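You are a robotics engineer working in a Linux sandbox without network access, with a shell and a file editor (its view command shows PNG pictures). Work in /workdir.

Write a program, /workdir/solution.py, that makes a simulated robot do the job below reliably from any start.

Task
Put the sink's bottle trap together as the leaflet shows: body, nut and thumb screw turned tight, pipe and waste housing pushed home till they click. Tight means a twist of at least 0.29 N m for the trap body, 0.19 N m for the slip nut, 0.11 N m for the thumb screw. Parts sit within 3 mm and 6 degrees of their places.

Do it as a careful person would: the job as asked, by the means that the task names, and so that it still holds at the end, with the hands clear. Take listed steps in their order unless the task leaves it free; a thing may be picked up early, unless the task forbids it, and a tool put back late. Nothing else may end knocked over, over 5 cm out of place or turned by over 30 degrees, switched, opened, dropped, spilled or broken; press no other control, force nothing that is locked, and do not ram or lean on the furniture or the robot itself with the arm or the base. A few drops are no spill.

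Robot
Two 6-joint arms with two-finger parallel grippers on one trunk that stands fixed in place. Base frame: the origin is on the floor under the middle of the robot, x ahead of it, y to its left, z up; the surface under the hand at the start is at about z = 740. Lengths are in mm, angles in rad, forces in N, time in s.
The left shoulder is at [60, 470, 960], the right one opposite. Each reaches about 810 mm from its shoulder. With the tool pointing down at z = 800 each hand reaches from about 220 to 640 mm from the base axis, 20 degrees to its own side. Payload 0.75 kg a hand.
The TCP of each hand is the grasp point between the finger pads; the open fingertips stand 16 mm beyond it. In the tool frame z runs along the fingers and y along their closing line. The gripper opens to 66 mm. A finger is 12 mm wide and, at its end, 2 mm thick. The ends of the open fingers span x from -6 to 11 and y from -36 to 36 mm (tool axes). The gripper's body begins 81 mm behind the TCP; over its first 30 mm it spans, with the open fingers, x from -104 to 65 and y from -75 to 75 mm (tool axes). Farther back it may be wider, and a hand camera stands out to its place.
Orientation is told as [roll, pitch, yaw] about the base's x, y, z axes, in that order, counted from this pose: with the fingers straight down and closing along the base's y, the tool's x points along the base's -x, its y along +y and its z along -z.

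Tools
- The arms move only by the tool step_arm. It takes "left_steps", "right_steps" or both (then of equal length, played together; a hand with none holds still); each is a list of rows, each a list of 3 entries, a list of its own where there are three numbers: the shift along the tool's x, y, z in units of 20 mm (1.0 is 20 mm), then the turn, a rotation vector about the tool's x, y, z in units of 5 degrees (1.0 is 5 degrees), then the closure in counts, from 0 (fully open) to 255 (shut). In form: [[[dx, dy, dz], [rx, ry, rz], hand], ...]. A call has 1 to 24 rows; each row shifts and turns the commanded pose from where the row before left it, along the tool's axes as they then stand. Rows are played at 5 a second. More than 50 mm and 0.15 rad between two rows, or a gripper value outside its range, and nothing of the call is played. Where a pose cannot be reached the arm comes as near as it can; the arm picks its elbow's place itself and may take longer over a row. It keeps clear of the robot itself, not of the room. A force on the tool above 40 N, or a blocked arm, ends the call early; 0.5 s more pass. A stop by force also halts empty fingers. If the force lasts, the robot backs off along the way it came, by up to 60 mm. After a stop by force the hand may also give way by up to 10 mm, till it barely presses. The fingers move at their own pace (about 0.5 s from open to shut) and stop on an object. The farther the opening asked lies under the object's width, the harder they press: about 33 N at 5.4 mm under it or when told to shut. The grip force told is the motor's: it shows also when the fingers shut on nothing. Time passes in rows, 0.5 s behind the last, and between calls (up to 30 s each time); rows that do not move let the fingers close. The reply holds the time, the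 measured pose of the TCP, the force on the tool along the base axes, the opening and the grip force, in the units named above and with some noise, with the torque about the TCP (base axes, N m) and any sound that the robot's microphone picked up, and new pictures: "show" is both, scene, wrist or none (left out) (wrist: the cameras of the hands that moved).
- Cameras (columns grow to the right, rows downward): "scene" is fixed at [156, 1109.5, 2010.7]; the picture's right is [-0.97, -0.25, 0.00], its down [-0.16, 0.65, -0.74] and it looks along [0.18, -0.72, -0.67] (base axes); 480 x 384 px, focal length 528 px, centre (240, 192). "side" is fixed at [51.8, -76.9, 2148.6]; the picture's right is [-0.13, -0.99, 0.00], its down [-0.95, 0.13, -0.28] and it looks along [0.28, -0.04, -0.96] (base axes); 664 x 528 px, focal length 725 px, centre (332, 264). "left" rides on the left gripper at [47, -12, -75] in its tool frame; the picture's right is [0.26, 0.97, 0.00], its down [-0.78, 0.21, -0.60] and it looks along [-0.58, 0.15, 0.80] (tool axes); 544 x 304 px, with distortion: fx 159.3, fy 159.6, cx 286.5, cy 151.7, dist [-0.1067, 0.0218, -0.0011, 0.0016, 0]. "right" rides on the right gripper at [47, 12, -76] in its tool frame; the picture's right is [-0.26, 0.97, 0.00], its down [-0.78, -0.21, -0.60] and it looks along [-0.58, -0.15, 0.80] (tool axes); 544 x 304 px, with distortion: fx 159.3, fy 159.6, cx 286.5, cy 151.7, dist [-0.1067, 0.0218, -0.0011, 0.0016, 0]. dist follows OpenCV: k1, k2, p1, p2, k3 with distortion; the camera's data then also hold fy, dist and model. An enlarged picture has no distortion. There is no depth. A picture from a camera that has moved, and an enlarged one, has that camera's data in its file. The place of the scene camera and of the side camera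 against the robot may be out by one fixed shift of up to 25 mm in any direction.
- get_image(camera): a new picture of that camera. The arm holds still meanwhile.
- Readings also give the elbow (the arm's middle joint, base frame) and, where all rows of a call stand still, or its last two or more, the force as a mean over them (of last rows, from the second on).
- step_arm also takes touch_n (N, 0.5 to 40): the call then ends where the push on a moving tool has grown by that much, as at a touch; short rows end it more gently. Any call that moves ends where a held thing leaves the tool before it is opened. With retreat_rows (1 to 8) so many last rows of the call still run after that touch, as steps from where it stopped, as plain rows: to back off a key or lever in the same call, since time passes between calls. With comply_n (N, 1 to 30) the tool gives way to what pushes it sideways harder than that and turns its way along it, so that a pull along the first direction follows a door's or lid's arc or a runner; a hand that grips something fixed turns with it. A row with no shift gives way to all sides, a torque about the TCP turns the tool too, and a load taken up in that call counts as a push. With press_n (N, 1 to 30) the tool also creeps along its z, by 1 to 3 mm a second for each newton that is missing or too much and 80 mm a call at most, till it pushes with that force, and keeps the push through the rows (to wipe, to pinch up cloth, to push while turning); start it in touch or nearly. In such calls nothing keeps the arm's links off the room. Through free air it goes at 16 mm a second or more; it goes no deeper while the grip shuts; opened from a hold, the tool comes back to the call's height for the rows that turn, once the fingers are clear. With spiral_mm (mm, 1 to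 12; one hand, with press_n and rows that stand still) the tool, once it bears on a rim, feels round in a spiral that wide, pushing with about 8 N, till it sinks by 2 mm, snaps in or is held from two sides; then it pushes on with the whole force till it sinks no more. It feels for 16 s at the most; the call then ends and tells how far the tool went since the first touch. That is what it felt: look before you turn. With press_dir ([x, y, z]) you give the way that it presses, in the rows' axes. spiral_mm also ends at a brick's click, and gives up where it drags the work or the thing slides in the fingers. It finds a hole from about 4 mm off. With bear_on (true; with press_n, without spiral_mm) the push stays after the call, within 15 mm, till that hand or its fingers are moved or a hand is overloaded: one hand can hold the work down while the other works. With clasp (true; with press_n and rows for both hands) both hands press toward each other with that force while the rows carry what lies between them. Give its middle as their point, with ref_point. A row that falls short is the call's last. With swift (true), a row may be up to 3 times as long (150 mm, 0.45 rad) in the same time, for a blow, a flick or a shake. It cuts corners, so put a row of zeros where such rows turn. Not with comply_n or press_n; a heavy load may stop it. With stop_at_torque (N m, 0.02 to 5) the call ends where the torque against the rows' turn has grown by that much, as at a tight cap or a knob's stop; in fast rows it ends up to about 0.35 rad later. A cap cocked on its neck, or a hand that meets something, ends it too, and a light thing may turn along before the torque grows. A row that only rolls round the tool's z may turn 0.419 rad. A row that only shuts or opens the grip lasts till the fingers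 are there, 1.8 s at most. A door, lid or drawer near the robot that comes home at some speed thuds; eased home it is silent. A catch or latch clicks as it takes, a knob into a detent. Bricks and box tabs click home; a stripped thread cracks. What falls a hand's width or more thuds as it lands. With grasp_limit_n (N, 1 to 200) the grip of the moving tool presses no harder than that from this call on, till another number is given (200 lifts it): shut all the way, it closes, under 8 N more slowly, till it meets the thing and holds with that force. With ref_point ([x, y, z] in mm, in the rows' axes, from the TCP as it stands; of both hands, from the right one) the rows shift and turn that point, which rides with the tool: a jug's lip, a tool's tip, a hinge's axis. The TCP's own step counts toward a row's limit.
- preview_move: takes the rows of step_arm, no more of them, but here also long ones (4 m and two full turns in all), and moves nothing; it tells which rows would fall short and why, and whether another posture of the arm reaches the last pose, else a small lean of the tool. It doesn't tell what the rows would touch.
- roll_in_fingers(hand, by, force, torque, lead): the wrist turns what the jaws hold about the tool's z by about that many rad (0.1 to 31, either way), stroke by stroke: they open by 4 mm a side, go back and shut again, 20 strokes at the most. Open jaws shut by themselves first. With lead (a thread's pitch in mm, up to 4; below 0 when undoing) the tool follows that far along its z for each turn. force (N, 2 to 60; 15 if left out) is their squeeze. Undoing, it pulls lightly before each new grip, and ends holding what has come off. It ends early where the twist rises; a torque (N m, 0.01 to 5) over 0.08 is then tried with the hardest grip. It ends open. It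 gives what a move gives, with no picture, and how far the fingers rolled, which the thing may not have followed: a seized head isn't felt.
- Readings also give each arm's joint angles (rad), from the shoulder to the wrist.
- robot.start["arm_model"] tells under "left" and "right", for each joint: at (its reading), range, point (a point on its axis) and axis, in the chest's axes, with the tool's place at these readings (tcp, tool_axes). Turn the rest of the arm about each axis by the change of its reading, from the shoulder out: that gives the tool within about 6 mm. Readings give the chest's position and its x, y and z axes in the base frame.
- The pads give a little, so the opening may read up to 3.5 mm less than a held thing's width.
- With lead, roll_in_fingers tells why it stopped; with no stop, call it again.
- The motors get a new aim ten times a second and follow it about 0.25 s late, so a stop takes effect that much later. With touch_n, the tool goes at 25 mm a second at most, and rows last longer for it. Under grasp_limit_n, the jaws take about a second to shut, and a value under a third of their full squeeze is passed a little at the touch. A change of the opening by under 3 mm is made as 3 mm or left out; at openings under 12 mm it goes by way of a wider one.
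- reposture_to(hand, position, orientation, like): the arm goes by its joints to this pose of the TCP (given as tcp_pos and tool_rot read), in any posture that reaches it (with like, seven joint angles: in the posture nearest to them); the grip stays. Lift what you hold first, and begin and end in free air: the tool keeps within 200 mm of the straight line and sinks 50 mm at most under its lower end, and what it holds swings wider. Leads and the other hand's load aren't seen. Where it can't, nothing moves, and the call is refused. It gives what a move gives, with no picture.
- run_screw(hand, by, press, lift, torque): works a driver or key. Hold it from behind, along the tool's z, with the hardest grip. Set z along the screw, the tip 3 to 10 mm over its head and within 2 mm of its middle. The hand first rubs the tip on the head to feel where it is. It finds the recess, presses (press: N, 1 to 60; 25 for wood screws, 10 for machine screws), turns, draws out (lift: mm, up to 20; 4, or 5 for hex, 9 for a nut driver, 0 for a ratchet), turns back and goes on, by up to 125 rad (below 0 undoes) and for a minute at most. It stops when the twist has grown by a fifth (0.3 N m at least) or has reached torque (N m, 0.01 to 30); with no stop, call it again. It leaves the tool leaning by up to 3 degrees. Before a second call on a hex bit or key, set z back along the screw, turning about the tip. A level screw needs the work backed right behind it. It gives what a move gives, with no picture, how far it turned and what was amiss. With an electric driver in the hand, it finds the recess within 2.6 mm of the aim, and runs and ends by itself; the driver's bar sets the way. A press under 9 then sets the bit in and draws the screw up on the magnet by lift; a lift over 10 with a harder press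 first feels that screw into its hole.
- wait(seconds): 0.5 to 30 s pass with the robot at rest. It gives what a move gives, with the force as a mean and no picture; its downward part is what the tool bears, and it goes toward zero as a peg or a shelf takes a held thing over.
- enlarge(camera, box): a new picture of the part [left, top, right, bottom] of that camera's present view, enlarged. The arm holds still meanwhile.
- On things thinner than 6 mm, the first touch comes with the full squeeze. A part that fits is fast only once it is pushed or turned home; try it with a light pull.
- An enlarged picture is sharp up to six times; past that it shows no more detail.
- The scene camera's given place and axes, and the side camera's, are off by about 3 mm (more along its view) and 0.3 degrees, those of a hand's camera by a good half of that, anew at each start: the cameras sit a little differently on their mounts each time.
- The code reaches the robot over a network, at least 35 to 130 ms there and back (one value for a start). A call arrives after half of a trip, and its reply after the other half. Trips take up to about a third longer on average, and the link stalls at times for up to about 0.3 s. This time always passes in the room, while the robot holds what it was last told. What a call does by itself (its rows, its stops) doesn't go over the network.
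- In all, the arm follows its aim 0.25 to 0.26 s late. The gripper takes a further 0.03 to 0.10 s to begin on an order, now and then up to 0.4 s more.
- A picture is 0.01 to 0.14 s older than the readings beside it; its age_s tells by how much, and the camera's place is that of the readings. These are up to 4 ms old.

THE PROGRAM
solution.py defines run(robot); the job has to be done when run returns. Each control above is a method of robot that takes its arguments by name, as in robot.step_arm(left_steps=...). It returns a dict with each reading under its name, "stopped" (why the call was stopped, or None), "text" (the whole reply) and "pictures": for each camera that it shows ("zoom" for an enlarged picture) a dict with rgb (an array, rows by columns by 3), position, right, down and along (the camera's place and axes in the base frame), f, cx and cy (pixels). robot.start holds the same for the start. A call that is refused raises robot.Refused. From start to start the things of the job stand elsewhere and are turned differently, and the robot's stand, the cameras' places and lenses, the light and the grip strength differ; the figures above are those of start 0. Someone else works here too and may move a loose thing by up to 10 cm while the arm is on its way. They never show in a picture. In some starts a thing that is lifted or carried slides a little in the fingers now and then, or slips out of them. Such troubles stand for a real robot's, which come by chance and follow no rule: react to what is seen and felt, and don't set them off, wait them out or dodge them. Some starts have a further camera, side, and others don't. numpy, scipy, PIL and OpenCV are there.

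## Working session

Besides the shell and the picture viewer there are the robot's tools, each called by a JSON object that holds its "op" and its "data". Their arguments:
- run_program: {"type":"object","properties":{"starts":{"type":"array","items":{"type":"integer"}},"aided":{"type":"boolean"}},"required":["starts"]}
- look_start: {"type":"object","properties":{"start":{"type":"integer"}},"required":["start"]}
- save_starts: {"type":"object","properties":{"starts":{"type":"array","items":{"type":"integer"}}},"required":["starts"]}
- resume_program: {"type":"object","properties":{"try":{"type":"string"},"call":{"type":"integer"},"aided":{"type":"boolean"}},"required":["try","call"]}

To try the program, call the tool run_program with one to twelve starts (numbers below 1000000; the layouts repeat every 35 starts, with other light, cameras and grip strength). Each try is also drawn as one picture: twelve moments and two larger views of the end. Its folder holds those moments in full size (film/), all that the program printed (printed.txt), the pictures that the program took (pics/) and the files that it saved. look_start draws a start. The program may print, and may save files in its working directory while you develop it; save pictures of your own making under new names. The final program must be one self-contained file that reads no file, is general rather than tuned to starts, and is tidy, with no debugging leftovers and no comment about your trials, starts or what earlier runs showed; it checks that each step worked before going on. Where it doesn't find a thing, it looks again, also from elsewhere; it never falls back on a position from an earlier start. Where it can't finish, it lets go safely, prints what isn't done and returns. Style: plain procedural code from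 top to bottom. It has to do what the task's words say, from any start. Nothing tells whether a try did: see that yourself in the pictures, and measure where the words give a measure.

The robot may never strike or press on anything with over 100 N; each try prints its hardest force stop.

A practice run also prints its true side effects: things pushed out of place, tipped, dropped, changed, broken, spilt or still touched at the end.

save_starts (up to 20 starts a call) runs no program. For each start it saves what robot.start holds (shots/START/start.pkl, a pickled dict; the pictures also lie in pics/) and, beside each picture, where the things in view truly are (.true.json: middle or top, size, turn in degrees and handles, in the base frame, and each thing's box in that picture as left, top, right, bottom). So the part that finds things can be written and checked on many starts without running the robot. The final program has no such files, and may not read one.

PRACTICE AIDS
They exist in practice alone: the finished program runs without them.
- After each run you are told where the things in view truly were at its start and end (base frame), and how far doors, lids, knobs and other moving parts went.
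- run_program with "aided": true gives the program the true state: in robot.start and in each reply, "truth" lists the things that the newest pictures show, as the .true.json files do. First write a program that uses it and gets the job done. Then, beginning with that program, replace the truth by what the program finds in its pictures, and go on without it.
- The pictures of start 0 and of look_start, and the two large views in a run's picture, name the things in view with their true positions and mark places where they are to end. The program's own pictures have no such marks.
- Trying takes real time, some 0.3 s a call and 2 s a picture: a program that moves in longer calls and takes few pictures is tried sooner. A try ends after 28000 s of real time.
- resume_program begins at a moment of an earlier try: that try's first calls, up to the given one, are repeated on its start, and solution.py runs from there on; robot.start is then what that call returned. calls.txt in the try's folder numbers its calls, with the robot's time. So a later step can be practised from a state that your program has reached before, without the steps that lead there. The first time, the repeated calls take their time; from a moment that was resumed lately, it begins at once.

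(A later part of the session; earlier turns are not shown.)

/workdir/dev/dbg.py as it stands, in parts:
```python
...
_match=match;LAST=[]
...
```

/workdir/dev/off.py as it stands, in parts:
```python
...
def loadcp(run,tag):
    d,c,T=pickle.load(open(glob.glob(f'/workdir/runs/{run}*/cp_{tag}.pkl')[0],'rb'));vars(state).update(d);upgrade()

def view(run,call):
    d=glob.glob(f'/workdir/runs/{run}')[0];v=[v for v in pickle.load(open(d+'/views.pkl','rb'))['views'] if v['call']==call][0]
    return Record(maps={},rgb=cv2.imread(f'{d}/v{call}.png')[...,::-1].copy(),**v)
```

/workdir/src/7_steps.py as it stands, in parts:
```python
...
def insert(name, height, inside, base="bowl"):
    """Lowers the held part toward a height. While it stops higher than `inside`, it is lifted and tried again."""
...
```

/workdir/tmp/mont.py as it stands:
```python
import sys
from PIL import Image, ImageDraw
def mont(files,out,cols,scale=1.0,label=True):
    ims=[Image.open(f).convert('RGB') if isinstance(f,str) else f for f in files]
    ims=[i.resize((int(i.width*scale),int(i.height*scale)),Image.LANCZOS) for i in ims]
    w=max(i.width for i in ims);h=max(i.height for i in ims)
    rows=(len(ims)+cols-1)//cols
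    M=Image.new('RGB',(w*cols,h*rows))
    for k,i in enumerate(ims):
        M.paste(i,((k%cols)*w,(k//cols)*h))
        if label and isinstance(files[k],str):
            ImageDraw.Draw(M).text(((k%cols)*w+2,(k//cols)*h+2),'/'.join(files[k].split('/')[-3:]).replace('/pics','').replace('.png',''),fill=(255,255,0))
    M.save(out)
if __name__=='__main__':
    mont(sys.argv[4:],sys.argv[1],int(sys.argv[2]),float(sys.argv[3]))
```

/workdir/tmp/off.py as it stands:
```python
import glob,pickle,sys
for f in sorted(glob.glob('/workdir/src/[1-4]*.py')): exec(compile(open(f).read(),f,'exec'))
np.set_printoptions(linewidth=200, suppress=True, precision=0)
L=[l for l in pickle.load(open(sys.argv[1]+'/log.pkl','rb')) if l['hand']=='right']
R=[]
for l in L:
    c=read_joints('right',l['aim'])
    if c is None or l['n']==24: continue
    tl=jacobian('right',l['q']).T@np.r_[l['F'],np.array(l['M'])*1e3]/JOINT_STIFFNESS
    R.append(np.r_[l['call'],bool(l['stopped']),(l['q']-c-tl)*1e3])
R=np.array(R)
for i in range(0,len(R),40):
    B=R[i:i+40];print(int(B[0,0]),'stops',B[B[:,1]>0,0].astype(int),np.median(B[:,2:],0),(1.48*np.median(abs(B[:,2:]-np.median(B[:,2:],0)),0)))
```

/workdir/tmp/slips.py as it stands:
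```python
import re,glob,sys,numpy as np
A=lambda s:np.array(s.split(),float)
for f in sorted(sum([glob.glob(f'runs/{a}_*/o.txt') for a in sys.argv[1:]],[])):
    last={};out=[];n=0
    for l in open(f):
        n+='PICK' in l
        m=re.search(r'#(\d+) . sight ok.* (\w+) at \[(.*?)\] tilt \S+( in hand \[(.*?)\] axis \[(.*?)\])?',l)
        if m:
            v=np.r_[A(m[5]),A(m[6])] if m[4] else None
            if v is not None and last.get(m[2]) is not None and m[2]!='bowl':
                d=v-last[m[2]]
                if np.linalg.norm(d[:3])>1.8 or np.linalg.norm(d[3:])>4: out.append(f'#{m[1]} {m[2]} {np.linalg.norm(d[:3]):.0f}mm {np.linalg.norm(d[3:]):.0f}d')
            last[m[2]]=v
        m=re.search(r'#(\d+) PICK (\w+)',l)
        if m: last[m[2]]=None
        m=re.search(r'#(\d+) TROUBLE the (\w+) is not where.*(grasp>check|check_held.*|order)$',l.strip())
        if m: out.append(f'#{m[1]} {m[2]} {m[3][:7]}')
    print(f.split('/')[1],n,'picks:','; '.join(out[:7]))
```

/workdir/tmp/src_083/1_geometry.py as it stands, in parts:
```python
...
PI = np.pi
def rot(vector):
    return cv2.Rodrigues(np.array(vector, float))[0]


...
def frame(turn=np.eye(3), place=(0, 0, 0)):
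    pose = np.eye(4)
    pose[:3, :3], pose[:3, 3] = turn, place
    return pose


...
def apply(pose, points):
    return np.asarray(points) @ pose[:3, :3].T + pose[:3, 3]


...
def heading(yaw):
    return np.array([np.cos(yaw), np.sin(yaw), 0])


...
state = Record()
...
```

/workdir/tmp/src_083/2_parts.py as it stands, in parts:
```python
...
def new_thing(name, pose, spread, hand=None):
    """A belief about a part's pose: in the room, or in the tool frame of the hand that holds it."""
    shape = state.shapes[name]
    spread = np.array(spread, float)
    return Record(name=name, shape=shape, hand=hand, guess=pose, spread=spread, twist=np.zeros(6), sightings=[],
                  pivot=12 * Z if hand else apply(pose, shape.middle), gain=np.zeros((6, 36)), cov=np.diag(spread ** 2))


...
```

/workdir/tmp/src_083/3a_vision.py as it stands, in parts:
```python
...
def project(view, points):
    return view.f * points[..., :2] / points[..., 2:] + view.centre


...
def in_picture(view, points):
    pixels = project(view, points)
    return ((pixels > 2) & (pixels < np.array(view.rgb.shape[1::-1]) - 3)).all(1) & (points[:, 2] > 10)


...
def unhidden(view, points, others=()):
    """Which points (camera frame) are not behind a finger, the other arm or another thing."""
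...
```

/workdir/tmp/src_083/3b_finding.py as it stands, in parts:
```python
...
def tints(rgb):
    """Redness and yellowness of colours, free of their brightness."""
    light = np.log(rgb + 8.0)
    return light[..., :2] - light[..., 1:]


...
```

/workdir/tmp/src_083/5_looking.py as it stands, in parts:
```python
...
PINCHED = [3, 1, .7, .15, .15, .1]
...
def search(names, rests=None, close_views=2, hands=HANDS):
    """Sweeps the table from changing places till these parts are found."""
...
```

View /workdir/tmp/m1.png

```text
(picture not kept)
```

```bash
cd /workdir; awk '/checkpoint bowl/,/checkpoint seal/' runs/083_start42/o.txt | grep -v "back_off\|checkpoint t" | sed -E 's/ F \[.*//' | cut -c1-150 | head -75
```

```text
== checkpoint bowl call 249 t 379.7
#254 l sight ok s0.81 h1.00 x1 s0.81 h1.00 x0 seal at [392.5 116.2 762. ] tilt 0.3
#260 l steer 6 steps ok rad -2.4 tan -1.0 z -0.1
#261 l sight ok s0.80 h1.00 x0 s0.80 h1.00 x0 seal at [392.5 116.2 762. ] tilt 0.3
#271 l steer 10 steps ok rad -0.9 tan 0.5 z -1.0
   !! 280 stopped in row 2 (left hand): the held thing left the tool
#288 l sight ok new s0.60 h1.00 x22 s0.85 h0.95 x29 seal at [396.1 114.7 760.9] tilt 18.3
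#288 PICK seal left w 3.5 wall 26.75 tilt 10 slant 0.16 cost 0.53
#292 l sight ok s0.85 h0.77 x2 s0.85 h0.77 x0 seal at [396.5 114.3 760.1] tilt 18.5
#306 l steer 14 steps ok rad -0.3 tan -0.2 z 0.5
#307 l sight ok s0.82 h0.75 x1 s0.82 h0.75 x0 seal at [396.6 114.4 760.3] tilt 18.6
#314 l steer 7 steps ok rad 0.0 tan -0.0 z -0.0
#323 l sight ok s0.82 h0.66 x4 s0.82 h0.66 x4 seal at [403.4 105.9 826.3] tilt 13.1 in hand [  3.  -26.2  15.7] axis [  0.6  -3.4 -57.2]
   width 2.8 33.0
#323 PUT seal at [408. -44. 752.] lean 0.0
#327 l sight FAIL s0.49 h0.66 x0 s0.49 h0.66 x0 seal at [406.5 -39.6 793.9] tilt 0.4 in hand [  3.  -26.2  15.7] axis [  0.6  -3.4 -57.2]
#328 l sight ok new s0.54 h0.66 x0 s0.57 h0.66 x2 seal at [406.5 -39.6 793.8] tilt 0.5 in hand [  3.  -26.2  15.8] axis [  0.4  -2.4 -57.2]
#346 l steer 17 steps HIT rad 0.2 tan 0.5 z 2.4
#354 l sight ok s0.83 h0.86 x0 s0.83 h0.86 x0 seal at [407.2 -43.9 751.7] tilt 0.6
#354 PICK seal right w 3.5 wall 26.75 tilt 0 slant 0.00 cost 0.22
#359 r sight ok s0.83 h0.82 x2 s0.82 h0.82 x0 seal at [406.8 -43.8 752.1] tilt 0.5
#368 r steer 9 steps ok rad -0.2 tan 0.5 z 0.3
#369 r sight ok s0.83 h0.77 x4 s0.83 h0.77 x0 seal at [407.5 -43.8 752.1] tilt 0.5
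#378 r steer 9 steps HIT rad -1.4 tan -0.4 z 1.2
#388 r sight FAIL s0.22 h0.57 x2 s0.22 h0.57 x2 seal at [404.6 -47.6 812.1] tilt 0.8 in hand [ -0.2 -27.5  16.5] axis [  0.1  -0.3 -57.3]
#389 r sight FAIL s0.19 h0.57 x2 s0.23 h0.57 x6 seal at [404.6 -47.6 812.1] tilt 0.8 in hand [ -0.2 -27.5  16.5] axis [  0.1  -0.3 -57.3]
#390 r sight FAIL s0.16 h0.57 x2 s0.16 h0.57 x6 seal at [404.6 -47.6 812.1] tilt 0.8 in hand [ -0.2 -27.5  16.5] axis [  0.1  -0.3 -57.3]
#390 TROUBLE the seal is not where it was lay_in>put_on>fetch>pick>check_held>check
#393 r sight FAIL s0.25 h0.57 x2 s0.25 h0.57 x2 seal at [405.1 -46.7 814. ] tilt 0.7 in hand [ -0.2 -27.5  16.5] axis [  0.1  -0.3 -57.3]
#394 r sight FAIL s0.19 h0.57 x2 s0.22 h0.57 x6 seal at [405.1 -46.7 814. ] tilt 0.7 in hand [ -0.2 -27.5  16.5] axis [  0.1  -0.3 -57.3]
#395 r sight FAIL s0.16 h0.57 x2 s0.19 h0.57 x6 seal at [405.1 -46.7 814. ] tilt 0.7 in hand [ -0.2 -27.5  16.5] axis [  0.1  -0.3 -57.3]
#410 r steer 12 steps ok rad 0.4 tan 0.2 z 0.1
#421 r sight ok s0.83 h1.00 x1 s0.83 h1.00 x7 seal at [ 434.9 -262.6  751.3] tilt 0.4
#423 r sight ok s0.82 h1.00 x0 seal at [ 435.  -262.5  750.9] tilt 0.1
#423 PICK seal right w 3.5 wall 26.75 tilt 0 slant -0.00 cost 0.18
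#427 r sight ok s0.82 h0.82 x5 s0.82 h0.82 x0 seal at [ 434.9 -262.8  751.7] tilt 0.1
#434 r steer 7 steps ok rad -1.5 tan 0.6 z -0.2
#435 r sight ok s0.83 h0.77 x1 s0.83 h0.77 x0 seal at [ 434.8 -262.9  751.7] tilt 0.1
#442 r steer 7 steps HIT rad -0.4 tan -0.5 z 0.6
#451 r sight FAIL s0.51 h0.57 x2 s0.51 h0.57 x2 seal at [ 432.5 -264.2  814.6] tilt 0.3 in hand [  1.  -27.9  16.3] axis [ -0.1   0.  -57.3]
#452 r sight FAIL s0.51 h0.57 x2 s0.51 h0.57 x2 seal at [ 432.5 -264.2  814.6] tilt 0.3 in hand [  1.  -27.9  16.3] axis [ -0.1   0.  -57.3]
#453 r sight FAIL s0.54 h0.57 x1 s0.55 h0.57 x6 seal at [ 432.5 -264.2  814.6] tilt 0.3 in hand [  1.  -27.9  16.3] axis [ -0.1   0.  -57.3]
#453 TROUBLE the seal is not where it was lay_in>put_on>fetch>pick>check_held>check
#456 r sight FAIL s0.47 h0.57 x2 s0.47 h0.57 x2 seal at [ 433.4 -263.9  815.8] tilt 0.1 in hand [  1.  -27.9  16.3] axis [ -0.1   0.  -57.3]
#457 r sight FAIL s0.47 h0.57 x2 s0.51 h0.57 x2 seal at [ 433.4 -263.9  815.8] tilt 0.1 in hand [  1.  -27.9  16.3] axis [ -0.1   0.  -57.3]
#458 r sight FAIL s0.54 h0.57 x1 s0.55 h0.57 x6 seal at [ 433.4 -263.9  815.8] tilt 0.1 in hand [  1.  -27.9  16.3] axis [ -0.1   0.  -57.3]
#471 r steer 10 steps ok rad -0.2 tan -0.0 z 0.5
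#483 r sight ok s0.83 h1.00 x0 s0.83 h1.00 x11 seal at [ 435.2 -262.7  751.3] tilt 0.4
#485 r sight ok s0.81 h1.00 x0 seal at [ 435.2 -262.7  751.4] tilt 0.1
#485 PICK seal right w 3.5 wall 26.75 tilt 0 slant -0.00 cost 0.18
#489 r sight ok s0.83 h0.82 x1 s0.83 h0.82 x0 seal at [ 435.2 -262.7  751.6] tilt 0.1
#496 r steer 7 steps ok rad -1.1 tan 0.5 z -0.8
#497 r sight ok s0.83 h0.77 x0 s0.83 h0.77 x0 seal at [ 435.1 -262.7  751.6] tilt 0.0
#504 r steer 7 steps HIT rad -0.2 tan 0.3 z 1.4
#516 r sight FAIL s0.32 h0.57 x3 s0.32 h0.57 x3 seal at [ 432.6 -264.9  814.8] tilt 0.4 in hand [  1.2 -28.3  16.7] axis [ -0.3  -0.1 -57.3]
#517 r sight FAIL s0.32 h0.57 x3 s0.38 h0.57 x2 seal at [ 432.6 -264.9  814.8] tilt 0.4 in hand [  1.2 -28.3  16.7] axis [ -0.3  -0.1 -57.3]
#518 r sight FAIL s0.41 h0.57 x3 s0.43 h0.57 x6 seal at [ 432.6 -264.9  814.8] tilt 0.4 in hand [  1.2 -28.3  16.7] axis [ -0.3  -0.1 -57.3]
#518 TROUBLE the seal is not where it was lay_in>put_on>fetch>pick>check_held>check
#521 r sight FAIL s0.29 h0.57 x3 s0.29 h0.57 x3 seal at [ 433.1 -264.5  816.2] tilt 0.3 in hand [  1.2 -28.3  16.7] axis [ -0.3  -0.1 -57.3]
#522 r sight FAIL s0.29 h0.57 x3 s0.34 h0.56 x6 seal at [ 433.1 -264.5  816.2] tilt 0.3 in hand [  1.2 -28.3  16.7] axis [ -0.3  -0.1 -57.3]
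#523 r sight FAIL s0.41 h0.57 x3 s0.41 h0.57 x2 seal at [ 433.1 -264.5  816.2] tilt 0.3 in hand [  1.2 -28.3  16.7] axis [ -0.3  -0.1 -57.3]
#537 r steer 10 steps ok rad -1.1 tan 0.2 z -0.5
#549 r sight ok s0.82 h1.00 x1 s0.82 h1.00 x47 seal at [ 434.3 -263.2  751.4] tilt 0.5
#551 r sight ok s0.81 h1.00 x0 seal at [ 434.2 -263.2  751.6] tilt 0.2
#551 PICK seal right w 3.5 wall 26.75 tilt 0 slant -0.00 cost 0.19
#554 r sight ok s0.84 h0.82 x2 s0.84 h0.82 x0 seal at [ 434.  -263.3  751.8] tilt 0.1
#565 r steer 11 steps ok rad -0.3 tan -0.4 z 0.5
#566 r sight ok s0.84 h0.77 x0 s0.84 h0.77 x0 seal at [ 434.  -263.3  751.8] tilt 0.1
#573 r steer 7 steps HIT rad -0.9 tan -0.3 z 1.4
#583 r sight FAIL s0.31 h0.57 x1 s0.31 h0.57 x1 seal at [ 431.5 -264.6  814.4] tilt 0.3 in hand [  0.4 -26.2  16.2] axis [ -0.3   0.4 -57.3]
#584 r sight FAIL s0.31 h0.57 x1 s0.34 h0.57 x2 seal at [ 431.5 -264.6  814.4] tilt 0.3 in hand [  0.4 -26.2  16.2] axis [ -0.3   0.4 -57.3]
#585 r sight FAIL s0.31 h0.57 x1 s0.37 h0.57 x2 seal at [ 431.5 -264.6  814.4] tilt 0.3 in hand [  0.4 -26.2  16.2] axis [ -0.3   0.4 -57.3]
#585 TROUBLE the seal is not where it was lay_in>put_on>fetch>pick>check_held>check
#588 r sight FAIL s0.31 h0.57 x1 s0.31 h0.57 x1 seal at [ 432.2 -264.3  815.8] tilt 0.3 in hand [  0.4 -26.2  16.2] axis [ -0.3   0.4 -57.3]
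#589 r sight FAIL s0.31 h0.57 x1 s0.32 h0.57 x6 seal at [ 432.2 -264.3  815.8] tilt 0.3 in hand [  0.4 -26.2  16.2] axis [ -0.3   0.4 -57.3]
```

```bash
cd /workdir; awk '/checkpoint bowl/,/checkpoint seal/' runs/083_start43/o.txt | grep -v "back_off\|checkpoint t" | cut -c1-130 | head -45
```

```text
== checkpoint bowl call 332 t 501.5
#337 l sight ok s0.82 h1.00 x1 s0.82 h1.00 x0 seal at [384.  163.2 761.8] tilt 0.2
#347 l steer 10 steps ok rad -0.5 tan 0.5 z 0.3 F [-1.0, -0.6, 2.5] reach 446
#348 l sight ok s0.82 h1.00 x1 s0.82 h1.00 x0 seal at [384.  163.2 761.8] tilt 0.2
#355 l steer 7 steps ok rad -1.2 tan 0.5 z -1.0 F [-0.6, 2.1, 2.9] reach 446
   !! 361 stopped in row 3 (left hand): the held thing left the tool
#370 l sight ok s0.79 h1.00 x19 s0.81 h1.00 x9 seal at [380.7 172.  762. ] tilt 3.0
#370 PICK seal left w 3.5 wall 26.75 tilt 3 slant 0.01 cost 0.21
#374 l sight ok s0.71 h0.82 x9 s0.72 h0.81 x3 seal at [381.2 172.1 761.1] tilt 3.9
#381 l steer 7 steps ok rad -0.2 tan 0.9 z 0.5 F [-0.8, 0.3, 3.7] reach 453
#382 l sight ok s0.74 h0.74 x7 s0.74 h0.73 x3 seal at [381.3 172.  760.4] tilt 5.0
#390 l steer 8 steps HIT rad 0.1 tan 0.5 z 5.5 F [-1.2, 3.2, 6.7] reach 454
#397 TROUBLE the fingers did not get round the seal lay_in>put_on>fetch>prepare>move_part>pick>take>grasp
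#398 PICK seal left w 3.5 wall 26.75 tilt 5 slant 0.02 cost 0.27
#402 l sight ok s0.72 h0.77 x11 s0.73 h0.78 x5 seal at [381.6 171.4 759.5] tilt 5.7
#409 l steer 7 steps ok rad -0.3 tan -1.1 z 0.4 F [1.2, -1.3, 3.6] reach 462
#410 l sight ok s0.73 h0.73 x5 s0.76 h0.74 x9 seal at [381.7 171.2 759.1] tilt 6.4
#414 l steer 4 steps HIT rad -1.9 tan 0.2 z 6.2 F [-3.3, 1.3, 5.3] reach 462
#421 TROUBLE the fingers did not get round the seal lay_in>put_on>fetch>prepare>move_part>pick>take>grasp
#422 PICK seal left w 3.5 wall 26.75 tilt 5 slant 0.04 cost 0.32
#427 l sight ok s0.75 h0.80 x24 s0.77 h0.80 x11 seal at [381.7 170.9 758.8] tilt 7.0
#438 l steer 11 steps ok rad 1.3 tan 0.8 z 0.2 F [-0.7, 0.3, 2.9] reach 464
#439 l sight ok s0.76 h0.71 x9 s0.77 h0.70 x10 seal at [381.7 170.8 758.7] tilt 7.6
#445 l steer 6 steps HIT rad -0.1 tan -0.1 z 5.9 F [1.2, 0.5, 5.8] reach 465
#453 TROUBLE the fingers did not get round the seal lay_in>put_on>fetch>prepare>move_part>pick>take>grasp
#454 PICK seal left w 3.5 wall 26.75 tilt 6 slant 0.05 cost 0.35
#458 l sight ok s0.76 h0.81 x12 s0.79 h0.81 x10 seal at [381.8 170.7 758.5] tilt 8.1
#465 l steer 7 steps ok rad -1.5 tan 0.7 z 0.5 F [-2.2, 1.2, 2.8] reach 464
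#466 l sight ok s0.76 h0.74 x11 s0.78 h0.75 x8 seal at [381.7 170.6 758.5] tilt 8.6
#474 l steer 8 steps HIT rad -1.1 tan -0.6 z 5.8 F [-2.0, 2.2, 6.2] reach 465
#482 TROUBLE the fingers did not get round the seal lay_in>put_on>fetch>prepare>move_part>pick>take>grasp
#483 PICK seal left w 3.5 wall 26.75 tilt 7 slant 0.05 cost 0.37
#487 l sight ok new s0.51 h0.62 x28 s0.81 h0.82 x10 seal at [383.  167.5 758.7] tilt 11.0
#497 l steer 10 steps ok rad -0.8 tan -0.7 z 0.2 F [-0.6, -0.1, 3.5] reach 467
#498 l sight ok s0.81 h0.76 x5 s0.81 h0.76 x5 seal at [383.  167.4 758.8] tilt 12.5
#504 l steer 6 steps HIT rad 1.3 tan -0.3 z 4.6 F [-6.8, 4.7, 7.4] reach 469
#513 l sight ok s0.81 h0.63 x11 s0.81 h0.63 x11 seal at [378.9 169.5 823.5] tilt 12.3 in hand [  2.5 -26.8  18. ] axis [  5.9   1.
   width 3.1 32.5
#513 PUT seal at [315. -42. 752.] lean 0.0
#517 l sight ok s0.83 h0.64 x0 s0.83 h0.64 x0 seal at [314.7 -42.1 793.6] tilt 0.3 in hand [  2.6 -26.8  17.8] axis [  5.6   1.1 -
#526 l steer 9 steps ok rad -0.9 tan -0.4 z 0.3 F [-2.2, 5.1, 3.8] reach 572
#535 l sight ok s0.83 h0.79 x0 s0.83 h0.79 x0 seal at [313.6 -41.1 752. ] tilt 0.8
#535 PICK seal right w 3.5 wall 26.75 tilt 1 slant 0.01 cost 0.17
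#540 r sight ok s0.83 h0.83 x0 s0.83 h0.83 x0 seal at [314.1 -41.2 751.8] tilt 0.4
#547 r steer 7 steps ok rad 0.0 tan 0.1 z 0.5 F [0.8, 0.0, 2.5] reach 511
```

```bash
cd /workdir; python - <<'EOF'
from PIL import Image
import sys
sys.path.insert(0,'/workdir/tmp')
from mont import mont
ims=[Image.open(f'/workdir/runs/083_start{r}/v{k}.png') for r,k in (('42',327),('42',388),('42',451),('42',516),('43',370),('43',382),('43',439),('43',487))]
mont(ims,'/workdir/tmp/m1.png',4,.8)
EOF
```

```text
(no output)
```

View /workdir/tmp/m1.png

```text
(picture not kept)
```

```bash
cd /workdir; for s in 32 43; do echo == $s; awk '/checkpoint strainer/,/STEADY h 149/' runs/083_start$s/o.txt | grep -E "TROUBLE|PICK|PUT|HIT|FAIL|!!|in hand|block at" | sed -E 's/ F \[.*//; s/(s0\.[0-9]+ h[0-9.]+ x[0-9]+) (s0)/\2/' | tr -s ' ' | cut -c1-135 > tmp/x$s.txt; wc -l tmp/x$s.txt; done; head -34 tmp/x32.txt; echo ...; tail -22 tmp/x32.txt; echo; head -16 tmp/x43.txt; echo ...; tail -22 tmp/x43.txt
```

```text
== 32
90 tmp/x32.txt
== 43
50 tmp/x43.txt
#1469 PICK screw right w 24 wall 0 tilt 37 slant 0.26 cost 1.85
#1473 r sight FAIL s0.42 h1.00 x0 screw at [ 430. -404.7 764.4] tilt 89.6
#1474 r sight FAIL s0.43 h1.00 x2 screw at [ 430. -404.7 764.4] tilt 89.6
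#1474 TROUBLE the screw is not where it was screw_on>fetch>fetch>pick>take>grasp>check
#1488 PICK screw right w 24 wall 0 tilt 35 slant 0.00 cost 1.14
#1521 r sight ok s0.74 h0.72 x1 screw at [ 443.4 -438.4 827.5] tilt 95.1 in hand [29.5 -0. 30.5] axis [-49.5 -0.7 -28.8]
#1527 r sight ok s0.79 h0.72 x0 screw at [ 482.2 -384.9 798.1] tilt 0.2 in hand [29.3 -0.2 31. ] axis [-49.5 -0.6 -28.8]
#1527 r sight ok s0.77 h1.00 x2 block at [ 483.5 -386. 753.1] tilt 0.1
#1533 r steer 6 steps HIT rad 1.1 tan -0.2 z 11.8
#1544 r sight ok s0.78 h0.71 x0 screw at [ 489.2 -378. 815.7] tilt 3.0 in hand [29.2 -0.2 31.3] axis [-49.6 -0.6 -28.7]
#1544 r sight ok s0.69 h0.49 x0 block at [ 483.7 -385.9 753.2] tilt 0.1
#1553 r steer 7 steps HIT rad -0.4 tan -0.3 z 11.8
#1563 r sight ok s0.77 h0.72 x0 screw at [ 489.4 -378.3 816.4] tilt 2.7 in hand [29.2 -0.3 31.5] axis [-49.6 -0.6 -28.6]
#1563 r sight ok s0.71 h0.47 x0 block at [ 483.7 -386.3 753.3] tilt 0.1
#1572 r steer 7 steps HIT rad 0.6 tan -0.3 z 11.6
#1582 r sight ok s0.80 h0.71 x0 screw at [ 489.1 -379.5 815.2] tilt 2.3 in hand [29.1 -0.3 31.7] axis [-49.7 -0.5 -28.6]
#1582 r sight ok s0.72 h0.56 x0 block at [ 483.4 -386. 753.4] tilt 0.3
#1591 r steer 7 steps HIT rad 0.2 tan -0.0 z 11.2
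#1602 r sight ok s0.79 h0.73 x0 screw at [ 492.3 -377.4 817.2] tilt 3.1 in hand [29.1 -0.3 31.7] axis [-49.7 -0.5 -28.5]
#1602 r sight ok s0.81 h0.42 x0 block at [ 483.9 -385.9 753.4] tilt 0.3
#1613 r steer 9 steps HIT rad 0.1 tan -0.0 z 11.3
#1624 r sight ok s0.77 h0.71 x0 screw at [ 489. -377. 814.4] tilt 2.8 in hand [29.1 -0.4 31.7] axis [-49.7 -0.4 -28.5]
#1624 r sight ok s0.78 h0.52 x0 block at [ 483.3 -385.9 753.5] tilt 0.4
#1633 r steer 7 steps HIT rad 0.5 tan -0.4 z 11.3
#1644 r sight ok s0.81 h0.73 x0 screw at [ 491.4 -377. 817.9] tilt 3.4 in hand [29.1 -0.4 31.7] axis [-49.7 -0.3 -28.5]
#1644 r sight ok s0.80 h0.37 x0 block at [ 483.3 -385.9 753.4] tilt 0.5
#1657 r steer 11 steps HIT rad 0.0 tan 0.9 z 11.4
#1668 r sight ok s0.77 h0.71 x0 screw at [ 489.2 -377.6 815.4] tilt 2.9 in hand [29.1 -0.4 31.8] axis [-49.7 -0.3 -28.5]
#1668 r sight ok s0.78 h0.51 x0 block at [ 483.2 -385.8 753.5] tilt 0.5
#1677 r steer 7 steps HIT rad 0.5 tan -0.5 z 11.2
#1688 r sight ok s0.81 h0.71 x0 screw at [ 490.1 -377.3 817.2] tilt 3.0 in hand [29.1 -0.4 31.9] axis [-49.7 -0.3 -28.5]
#1688 r sight ok s0.77 h0.41 x0 block at [ 483.1 -386.1 753.6] tilt 0.6
#1697 r steer 7 steps HIT rad 0.2 tan -0.6 z 11.4
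#1707 r sight ok s0.80 h0.71 x0 screw at [ 489.2 -381.7 814.4] tilt 2.1 in hand [29.1 -0.4 31.9] axis [-49.7 -0.3 -28.5]
...
#1967 r steer 10 steps HIT rad -0.0 tan 0.3 z 12.3
#1978 r sight ok s0.83 h0.64 x0 screw at [ 493.4 -378.6 818.8] tilt 2.9 in hand [28.9 -0.2 26.2] axis [-52.3 -0.4 -23.4]
#1978 r sight FAIL s0.00 h0.17 x0 block at [ 483.6 -386. 753.4] tilt 0.3
#1980 TROUBLE the screw does not go in screw_on>fetch>insert
#1989 r sight ok s0.82 h0.69 x0 screw at [ 483.1 -387.8 868.8] tilt 1.5 in hand [29. -0.2 25.9] axis [-52.2 -0.4 -23.6]
#1989 PICK screw right w 24 wall 0 tilt 66 slant 0.02 cost 0.50
#1992 r sight ok s0.78 h0.69 x0 screw at [ 379. -156.1 980.7] tilt 0.5 in hand [28.9 -0.2 26. ] axis [-52.2 -0.3 -23.6]
#1992 r sight FAIL s0.81 h0.10 x0 bowl at [ 380.3 -155. 752. ] tilt 0.0
#1994 r sight FAIL s0.00 h0.00 x0 bowl at [ 380.3 -155. 752. ] tilt 0.0
#1996 r sight FAIL s0.00 h0.00 x0 bowl at [ 380.3 -155. 752. ] tilt 0.0
#1998 r sight FAIL s0.84 h0.10 x0 bowl at [ 380.3 -155. 752. ] tilt 0.0
#2000 r sight FAIL s0.79 h0.19 x0 bowl at [ 380.3 -155. 752. ] tilt 0.0
#2000 TROUBLE the bowl is not where it was screw_on>bring_over>peek_at
#2003 r sight ok s0.80 h0.70 x1 screw at [ 410.4 -188.7 999.7] tilt 0.3 in hand [29. -0.2 25.8] axis [-52.1 -0.3 -23.8]
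#2014 r steer 8 steps HIT rad -0.8 tan 0.2 z 7.4
#2032 PICK screw right w 24 wall 0 tilt 27 slant -0.24 cost 1.27
#2063 r sight ok s0.79 h0.63 x0 screw at [ 427.6 -325.3 815.5] tilt 71.1 in hand [-21.4 -0.2 32.8] axis [ 41.7 0.4 -39.3]
#2068 r sight ok s0.77 h0.61 x7 screw at [ 482.8 -386.4 802. ] tilt 0.2 in hand [-21.5 -0.2 32.8] axis [ 41.7 0.4 -39.3]
#2068 r sight ok s0.75 h0.38 x2 block at [ 482.9 -384.8 754. ] tilt 0.4
#2091 PICK screw right w 24 wall 0 tilt 0 slant -0.00 cost 0.25
#2120 r sight ok s0.77 h0.65 x1 screw at [ 483.4 -382.4 819.2] tilt 0.4 in hand [-0.1 0.4 42.4] axis [ 0.6 -0.3 -57.3]
#2125 r sight ok s0.81 h0.63 x0 screw at [ 380.3 -155.8 969.9] tilt 0.3 in hand [ 0. 0.3 42.5] axis [ 0.5 -0.3 -57.3]

#1578 PICK screw right w 24 wall 0 tilt 25 slant 0.00 cost 1.27
#1614 r sight ok s0.83 h0.69 x1 screw at [416. -16.5 827.3] tilt 89.5 in hand [30.3 -0.4 23.9] axis [-51.9 0.4 -24.2]
#1621 r sight ok s0.75 h0.70 x0 screw at [ 435.4 -276.4 801.4] tilt 0.2 in hand [30.3 -0.4 24.1] axis [-51.8 0.4 -24.5]
#1621 r sight ok s0.81 h0.92 x1 block at [ 437.4 -279.5 752.6] tilt 0.0
#1629 r steer 7 steps HIT rad 0.1 tan -0.1 z 12.5
#1642 r sight ok s0.78 h0.69 x0 screw at [ 445.4 -263.1 820. ] tilt 5.6 in hand [30.2 -0.5 24.4] axis [-51.7 0.5 -24.7]
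#1642 r sight FAIL s0.00 h0.00 x0 block at [ 437.4 -279.5 752.6] tilt 0.0
#1653 r steer 9 steps HIT rad 0.5 tan 0.1 z 12.4
#1664 r sight ok s0.81 h0.68 x1 screw at [ 439.9 -264.6 817.2] tilt 4.3 in hand [30.1 -0.6 24.7] axis [-51.8 0.4 -24.6]
#1664 r sight FAIL s0.00 h0.02 x0 block at [ 437.4 -279.5 752.6] tilt 0.0
#1674 r steer 9 steps HIT rad 0.8 tan -0.2 z 12.3
#1684 r sight ok s0.79 h0.68 x1 screw at [ 443.7 -264.6 819.5] tilt 4.2 in hand [30.1 -0.6 25. ] axis [-51.8 0.3 -24.5]
#1684 r sight FAIL s0.00 h0.00 x0 block at [ 437.4 -279.5 752.6] tilt 0.0
#1694 r steer 8 steps HIT rad -0.1 tan -0.3 z 12.2
#1704 r sight ok s0.78 h0.68 x0 screw at [ 441.7 -272.3 812.6] tilt 2.1 in hand [30. -0.6 25.1] axis [-51.8 0.1 -24.4]
#1704 r sight ok s0.79 h0.53 x0 block at [ 437.5 -279.5 752.8] tilt 0.1
...
#1805 r steer 11 steps HIT rad -0.2 tan 0.9 z 11.9
#1815 r sight ok s0.83 h0.69 x0 screw at [ 446.3 -267. 816.5] tilt 3.3 in hand [30. -0.6 25.6] axis [-52.2 -0. -23.6]
#1815 r sight FAIL s0.00 h0.22 x0 block at [ 437. -278.9 752.7] tilt 0.1
#1817 TROUBLE the screw does not go in screw_on>fetch>insert
#1827 r sight ok s0.83 h0.69 x0 screw at [ 439.3 -280.6 866.9] tilt 0.7 in hand [30. -0.5 25.4] axis [-52.1 0.1 -23.9]
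#1827 PICK screw right w 24 wall 0 tilt 65 slant 0.01 cost 1.27
#1831 r sight ok s0.76 h0.68 x0 screw at [ 385.2 -163.4 975.2] tilt 0.2 in hand [30. -0.6 25.5] axis [-52.1 0.1 -23.8]
#1831 r sight FAIL s0.79 h0.15 x1 bowl at [ 384.8 -162.5 752. ] tilt 0.0
#1833 r sight FAIL s0.00 h0.00 x0 bowl at [ 384.8 -162.5 752. ] tilt 0.0
#1835 r sight FAIL s0.00 h0.00 x0 bowl at [ 384.8 -162.5 752. ] tilt 0.0
#1837 r sight FAIL s0.83 h0.09 x0 bowl at [ 384.8 -162.5 752. ] tilt 0.0
#1839 r sight FAIL s0.77 h0.19 x1 bowl at [ 384.8 -162.5 752. ] tilt 0.0
#1839 TROUBLE the bowl is not where it was screw_on>bring_over>peek_at
#1842 r sight ok s0.83 h0.70 x0 screw at [ 417.1 -196.1 1001.2] tilt 0.5 in hand [30. -0.5 25.2] axis [-52. 0.1 -24. ]
#1860 r steer 15 steps HIT rad 0.9 tan -0.2 z 5.8
#1877 PICK screw right w 24 wall 0 tilt 19 slant -0.24 cost 1.17
#1912 r sight ok s0.76 h0.59 x0 screw at [ 482.4 -337.5 815.5] tilt 70.5 in hand [-25.7 0.1 27.9] axis [ 48.1 -0.3 -31.1]
#1917 r sight ok s0.80 h0.55 x0 screw at [ 435.1 -278.8 805. ] tilt 0.6 in hand [-25.7 -0. 27.9] axis [ 48.1 -0.1 -31.2]
#1917 r sight ok s0.79 h0.35 x0 block at [ 435.9 -277.5 752.8] tilt 0.0
#1940 PICK screw right w 24 wall 0 tilt 0 slant -0.00 cost 0.26
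#1976 r sight ok s0.81 h0.60 x0 screw at [ 433.9 -277.7 818. ] tilt 1.0 in hand [ 2.4 0. 43.8] axis [ -1.8 -0.2 -57.3]
#1982 r sight ok s0.82 h0.60 x0 screw at [ 385. -163.2 969.9] tilt 0.1 in hand [ 2.4 0.1 43.8] axis [ -1.8 -0.2 -57.3]
```

```bash
cd /workdir; cat > tmp/t86.py <<'EOF'
exec(open('/workdir/dev/off.py').read())
import re
def say(*a): pass
run='083_start42';loadcp(run,'bowl')
for c,h in ((388,[-.2,-27.5,16.5]),(451,[1,-27.9,16.3]),(516,[1.2,-28.3,16.7]),(583,[.4,-26.2,16.2])):
    v=view(run,c);t=new_thing('seal',frame(rot(Y*PI),h),PINCHED,'right');s=_match(v,t,[])
    P=apply(s.pose,[26.75*heading(y)+1.5*Z for y in np.arange(60)*PI/30]);P=P[in_picture(v,P)&unhidden(v,P)]
    cc,rr=np.round(project(v,P)).astype(int).T
    red,yellow=np.moveaxis(tints(v.rgb)-state.wood['right'],-1,0);cool,crim=-(1.05*red+1.75*yellow),red-.55*yellow;L=np.log(v.rgb.mean(-1)+8);L-=np.percentile(L,65)
    print(c,'light',np.percentile(L[rr,cc],[10,50,90]),'cool',np.percentile(cool[rr,cc],[10,50,90]),'crim',np.percentile(crim[rr,cc],[10,50,90]))
EOF
timeout 300 python tmp/t86.py
```

```text
388 light [-0.49 -0.45 -0.41] cool [0.66 0.69 0.71] crim [0.   0.02 0.03]
451 light [-1.29 -0.44 -0.33] cool [0.67 0.7  0.72] crim [-0.03  0.01  0.03]
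516 light [-1.49 -0.41 -0.36] cool [0.66 0.7  0.72] crim [-0.03  0.01  0.03]
583 light [-2.32 -0.42 -0.36] cool [0.56 0.69 0.71] crim [-0.01  0.01  0.03]
```

```bash
cd /workdir; python - <<'EOF'
import glob,re
for d in sorted(glob.glob('runs/079_*')+glob.glob('runs/081_*')+glob.glob('runs/083_*')):
    try: o=open(d+'/o.txt').read()
    except: continue
    if 'checkpoint strainer' not in o: continue
    o=o[o.index('checkpoint strainer'):];out=[]
    for seg in o.split('PICK screw')[1:]:
        m=re.search(r'in hand \[([^\]]*)\] axis \[([^\]]*)\]\n#\d+ r sight \w+.*block at \[([^\]]*)\]',seg)
        if m:
            out.append(f"ax {m[2].split()[0]} blk z {m[3].split()[2]} hits {len(re.findall('HIT rad.* z 1[0-9]',seg))}")
    print(d[5:],' | '.join(out))
EOF
grep -h TROUBLE runs/083_start3[4-9]/o.txt runs/083_start4[01]/o.txt | cut -c1-140; for s in 35 38; do grep -B4 "TROUBLE the bowl" runs/083_start$s/o.txt | cut -c1-140; done; python tmp/slips.py 083 | tail -14 | cut -c1-170
```

```text
079_start11 ax 46.8 blk z 752.1 hits 4
079_start12 ax 47.4 blk z 752.2 hits 0
079_start13 ax 47.1 blk z 752.7 hits 0
079_start15 ax 47. blk z 752.6 hits 0
079_start16 ax 41.2 blk z 752.7 hits 0
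079_start18 ax 47. blk z 752.4 hits 0
079_start2 ax 47.3 blk z 753. hits 0
079_start5 ax 42. blk z 752.7 hits 0
079_start7 ax 47.8 blk z 752.8 hits 0
079_start8 ax -40.3 blk z 753.1 hits 0
081_start20 ax 46.7 blk z 752.7 hits 0
081_start23 ax 47.4 blk z 753. hits 3 | ax 41.3 blk z 754.5 hits 0
081_start25 ax 46.7 blk z 752.7 hits 0
081_start26 ax 47.7 blk z 753.2 hits 1
081_start27 ax 46.9 blk z 752.4 hits 0
081_start28 ax 46.9 blk z 752.9 hits 0
081_start29 ax 46.7 blk z 752.6 hits 0
083_start32 ax -49.5 blk z 753.1 hits 10 | ax -52. blk z 753.3 hits 9 | ax 41.7 blk z 754. hits 0
083_start33 ax 47.1 blk z 752.9 hits 0
083_start34 ax 46.9 blk z 752.2 hits 0
083_start35 ax 46.7 blk z 752. hits 0
083_start36 ax 47.6 blk z 752.2 hits 0
083_start37 ax 47.2 blk z 752.7 hits 0
083_start38 ax 47.8 blk z 752.3 hits 0
083_start39 ax 46.9 blk z 752.3 hits 0
083_start40 ax 40.5 blk z 752.7 hits 1
083_start41 ax 47.3 blk z 752.4 hits 0
083_start42 ax 47.2 blk z 753.1 hits 0
083_start43 ax -51.8 blk z 752.6 hits 9 | ax 48.1 blk z 752.8 hits 0
#500 TROUBLE the seal is not where it was lay_in>seat_of
#99 TROUBLE the bowl is not where it was place_bowl>move_part>pick>take>grasp>check
#1262 TROUBLE the gasket is not where it was lay_in>put_on>fetch>pick>check_held>check
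#192 TROUBLE the fingers did not get round the gasket place_bowl>clear_site>move_part>pick>take>grasp
#537 TROUBLE the body is not where it was screw_on>fetch>prepare>move_part>pick>back_off>slide>play><genexpr>>order
#1413 TROUBLE the strainer is not where it was lay_in>put_on>fetch>pick>back_off>slide>play><genexpr>>order
#140 TROUBLE the gasket is not where it was place_bowl>clear_site>move_part>pick>take>grasp>check
#176 TROUBLE the bowl is not where it was place_bowl>move_part>pick>back_off>slide>play><genexpr>>order
#1190 TROUBLE the gasket is not where it was lay_in>put_on>fetch>pick>take>grasp>check
#615 TROUBLE the body is not where it was screw_on>fetch>pick>take>grasp>check
#1590 TROUBLE the screw is not where it was screw_on>fetch>fetch>prepare>move_part>put_down>check
#1212 TROUBLE the pipe is not where it was push_home>seat_of
== checkpoint survey call 92 t 221.6
#92 PICK bowl right w 48.6 wall 0 tilt 0 slant -0.00 cost 0.15
#98 r sight FAIL s0.31 h1.00 x3 s0.32 h1.00 x1 bowl at [ 439.7 -138.1  752.1] tilt 0.1
#99 r sight FAIL s0.29 h1.00 x1 s0.31 h1.00 x0 bowl at [ 439.7 -138.1  752.1] tilt 0.1
#99 TROUBLE the bowl is not where it was place_bowl>move_part>pick>take>grasp>check
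#158 r steer 9 steps ok rad 0.3 tan 0.7 z -0.5 F [0.6, 0.8, 2.7] reach 488
#159 r sight ok s0.80 h1.00 x1 s0.80 h1.00 x0 bowl at [ 390.2 -110.7  752.3] tilt 0.0
#166 r steer 7 steps ok rad -0.9 tan -1.2 z -0.2 F [-1.6, -1.7, 2.2] reach 488
   !! 176 stopped in row 5 (right hand): the held thing left the tool
#176 TROUBLE the bowl is not where it was place_bowl>move_part>pick>back_off>slide>play><genexpr>>order
083_start32 23 picks: #885 nut grasp>c; #1474 screw grasp>c
083_start33 19 picks: #396 seal 1mm 4d; #1264 housing 6mm 4d
083_start34 19 picks: #1611 screw 3mm 5d
083_start35 15 picks: #99 bowl grasp>c
083_start36 17 picks: #1262 gasket check_h
083_start37 19 picks: #537 body order; #1413 strainer order
083_start38 19 picks: #140 gasket grasp>c; #176 bowl order; #971 nut 5mm 4d
083_start39 16 picks: #1190 gasket grasp>c
083_start40 19 picks: #615 body grasp>c; #1571 screw 6mm 2d
083_start41 17 picks: #515 body 0mm 4d; #589 body 6mm 4d
083_start42 22 picks: #390 seal check_h; #453 seal check_h; #518 seal check_h; #585 seal check_h; #649 seal check_h
083_start43 24 picks: 
```

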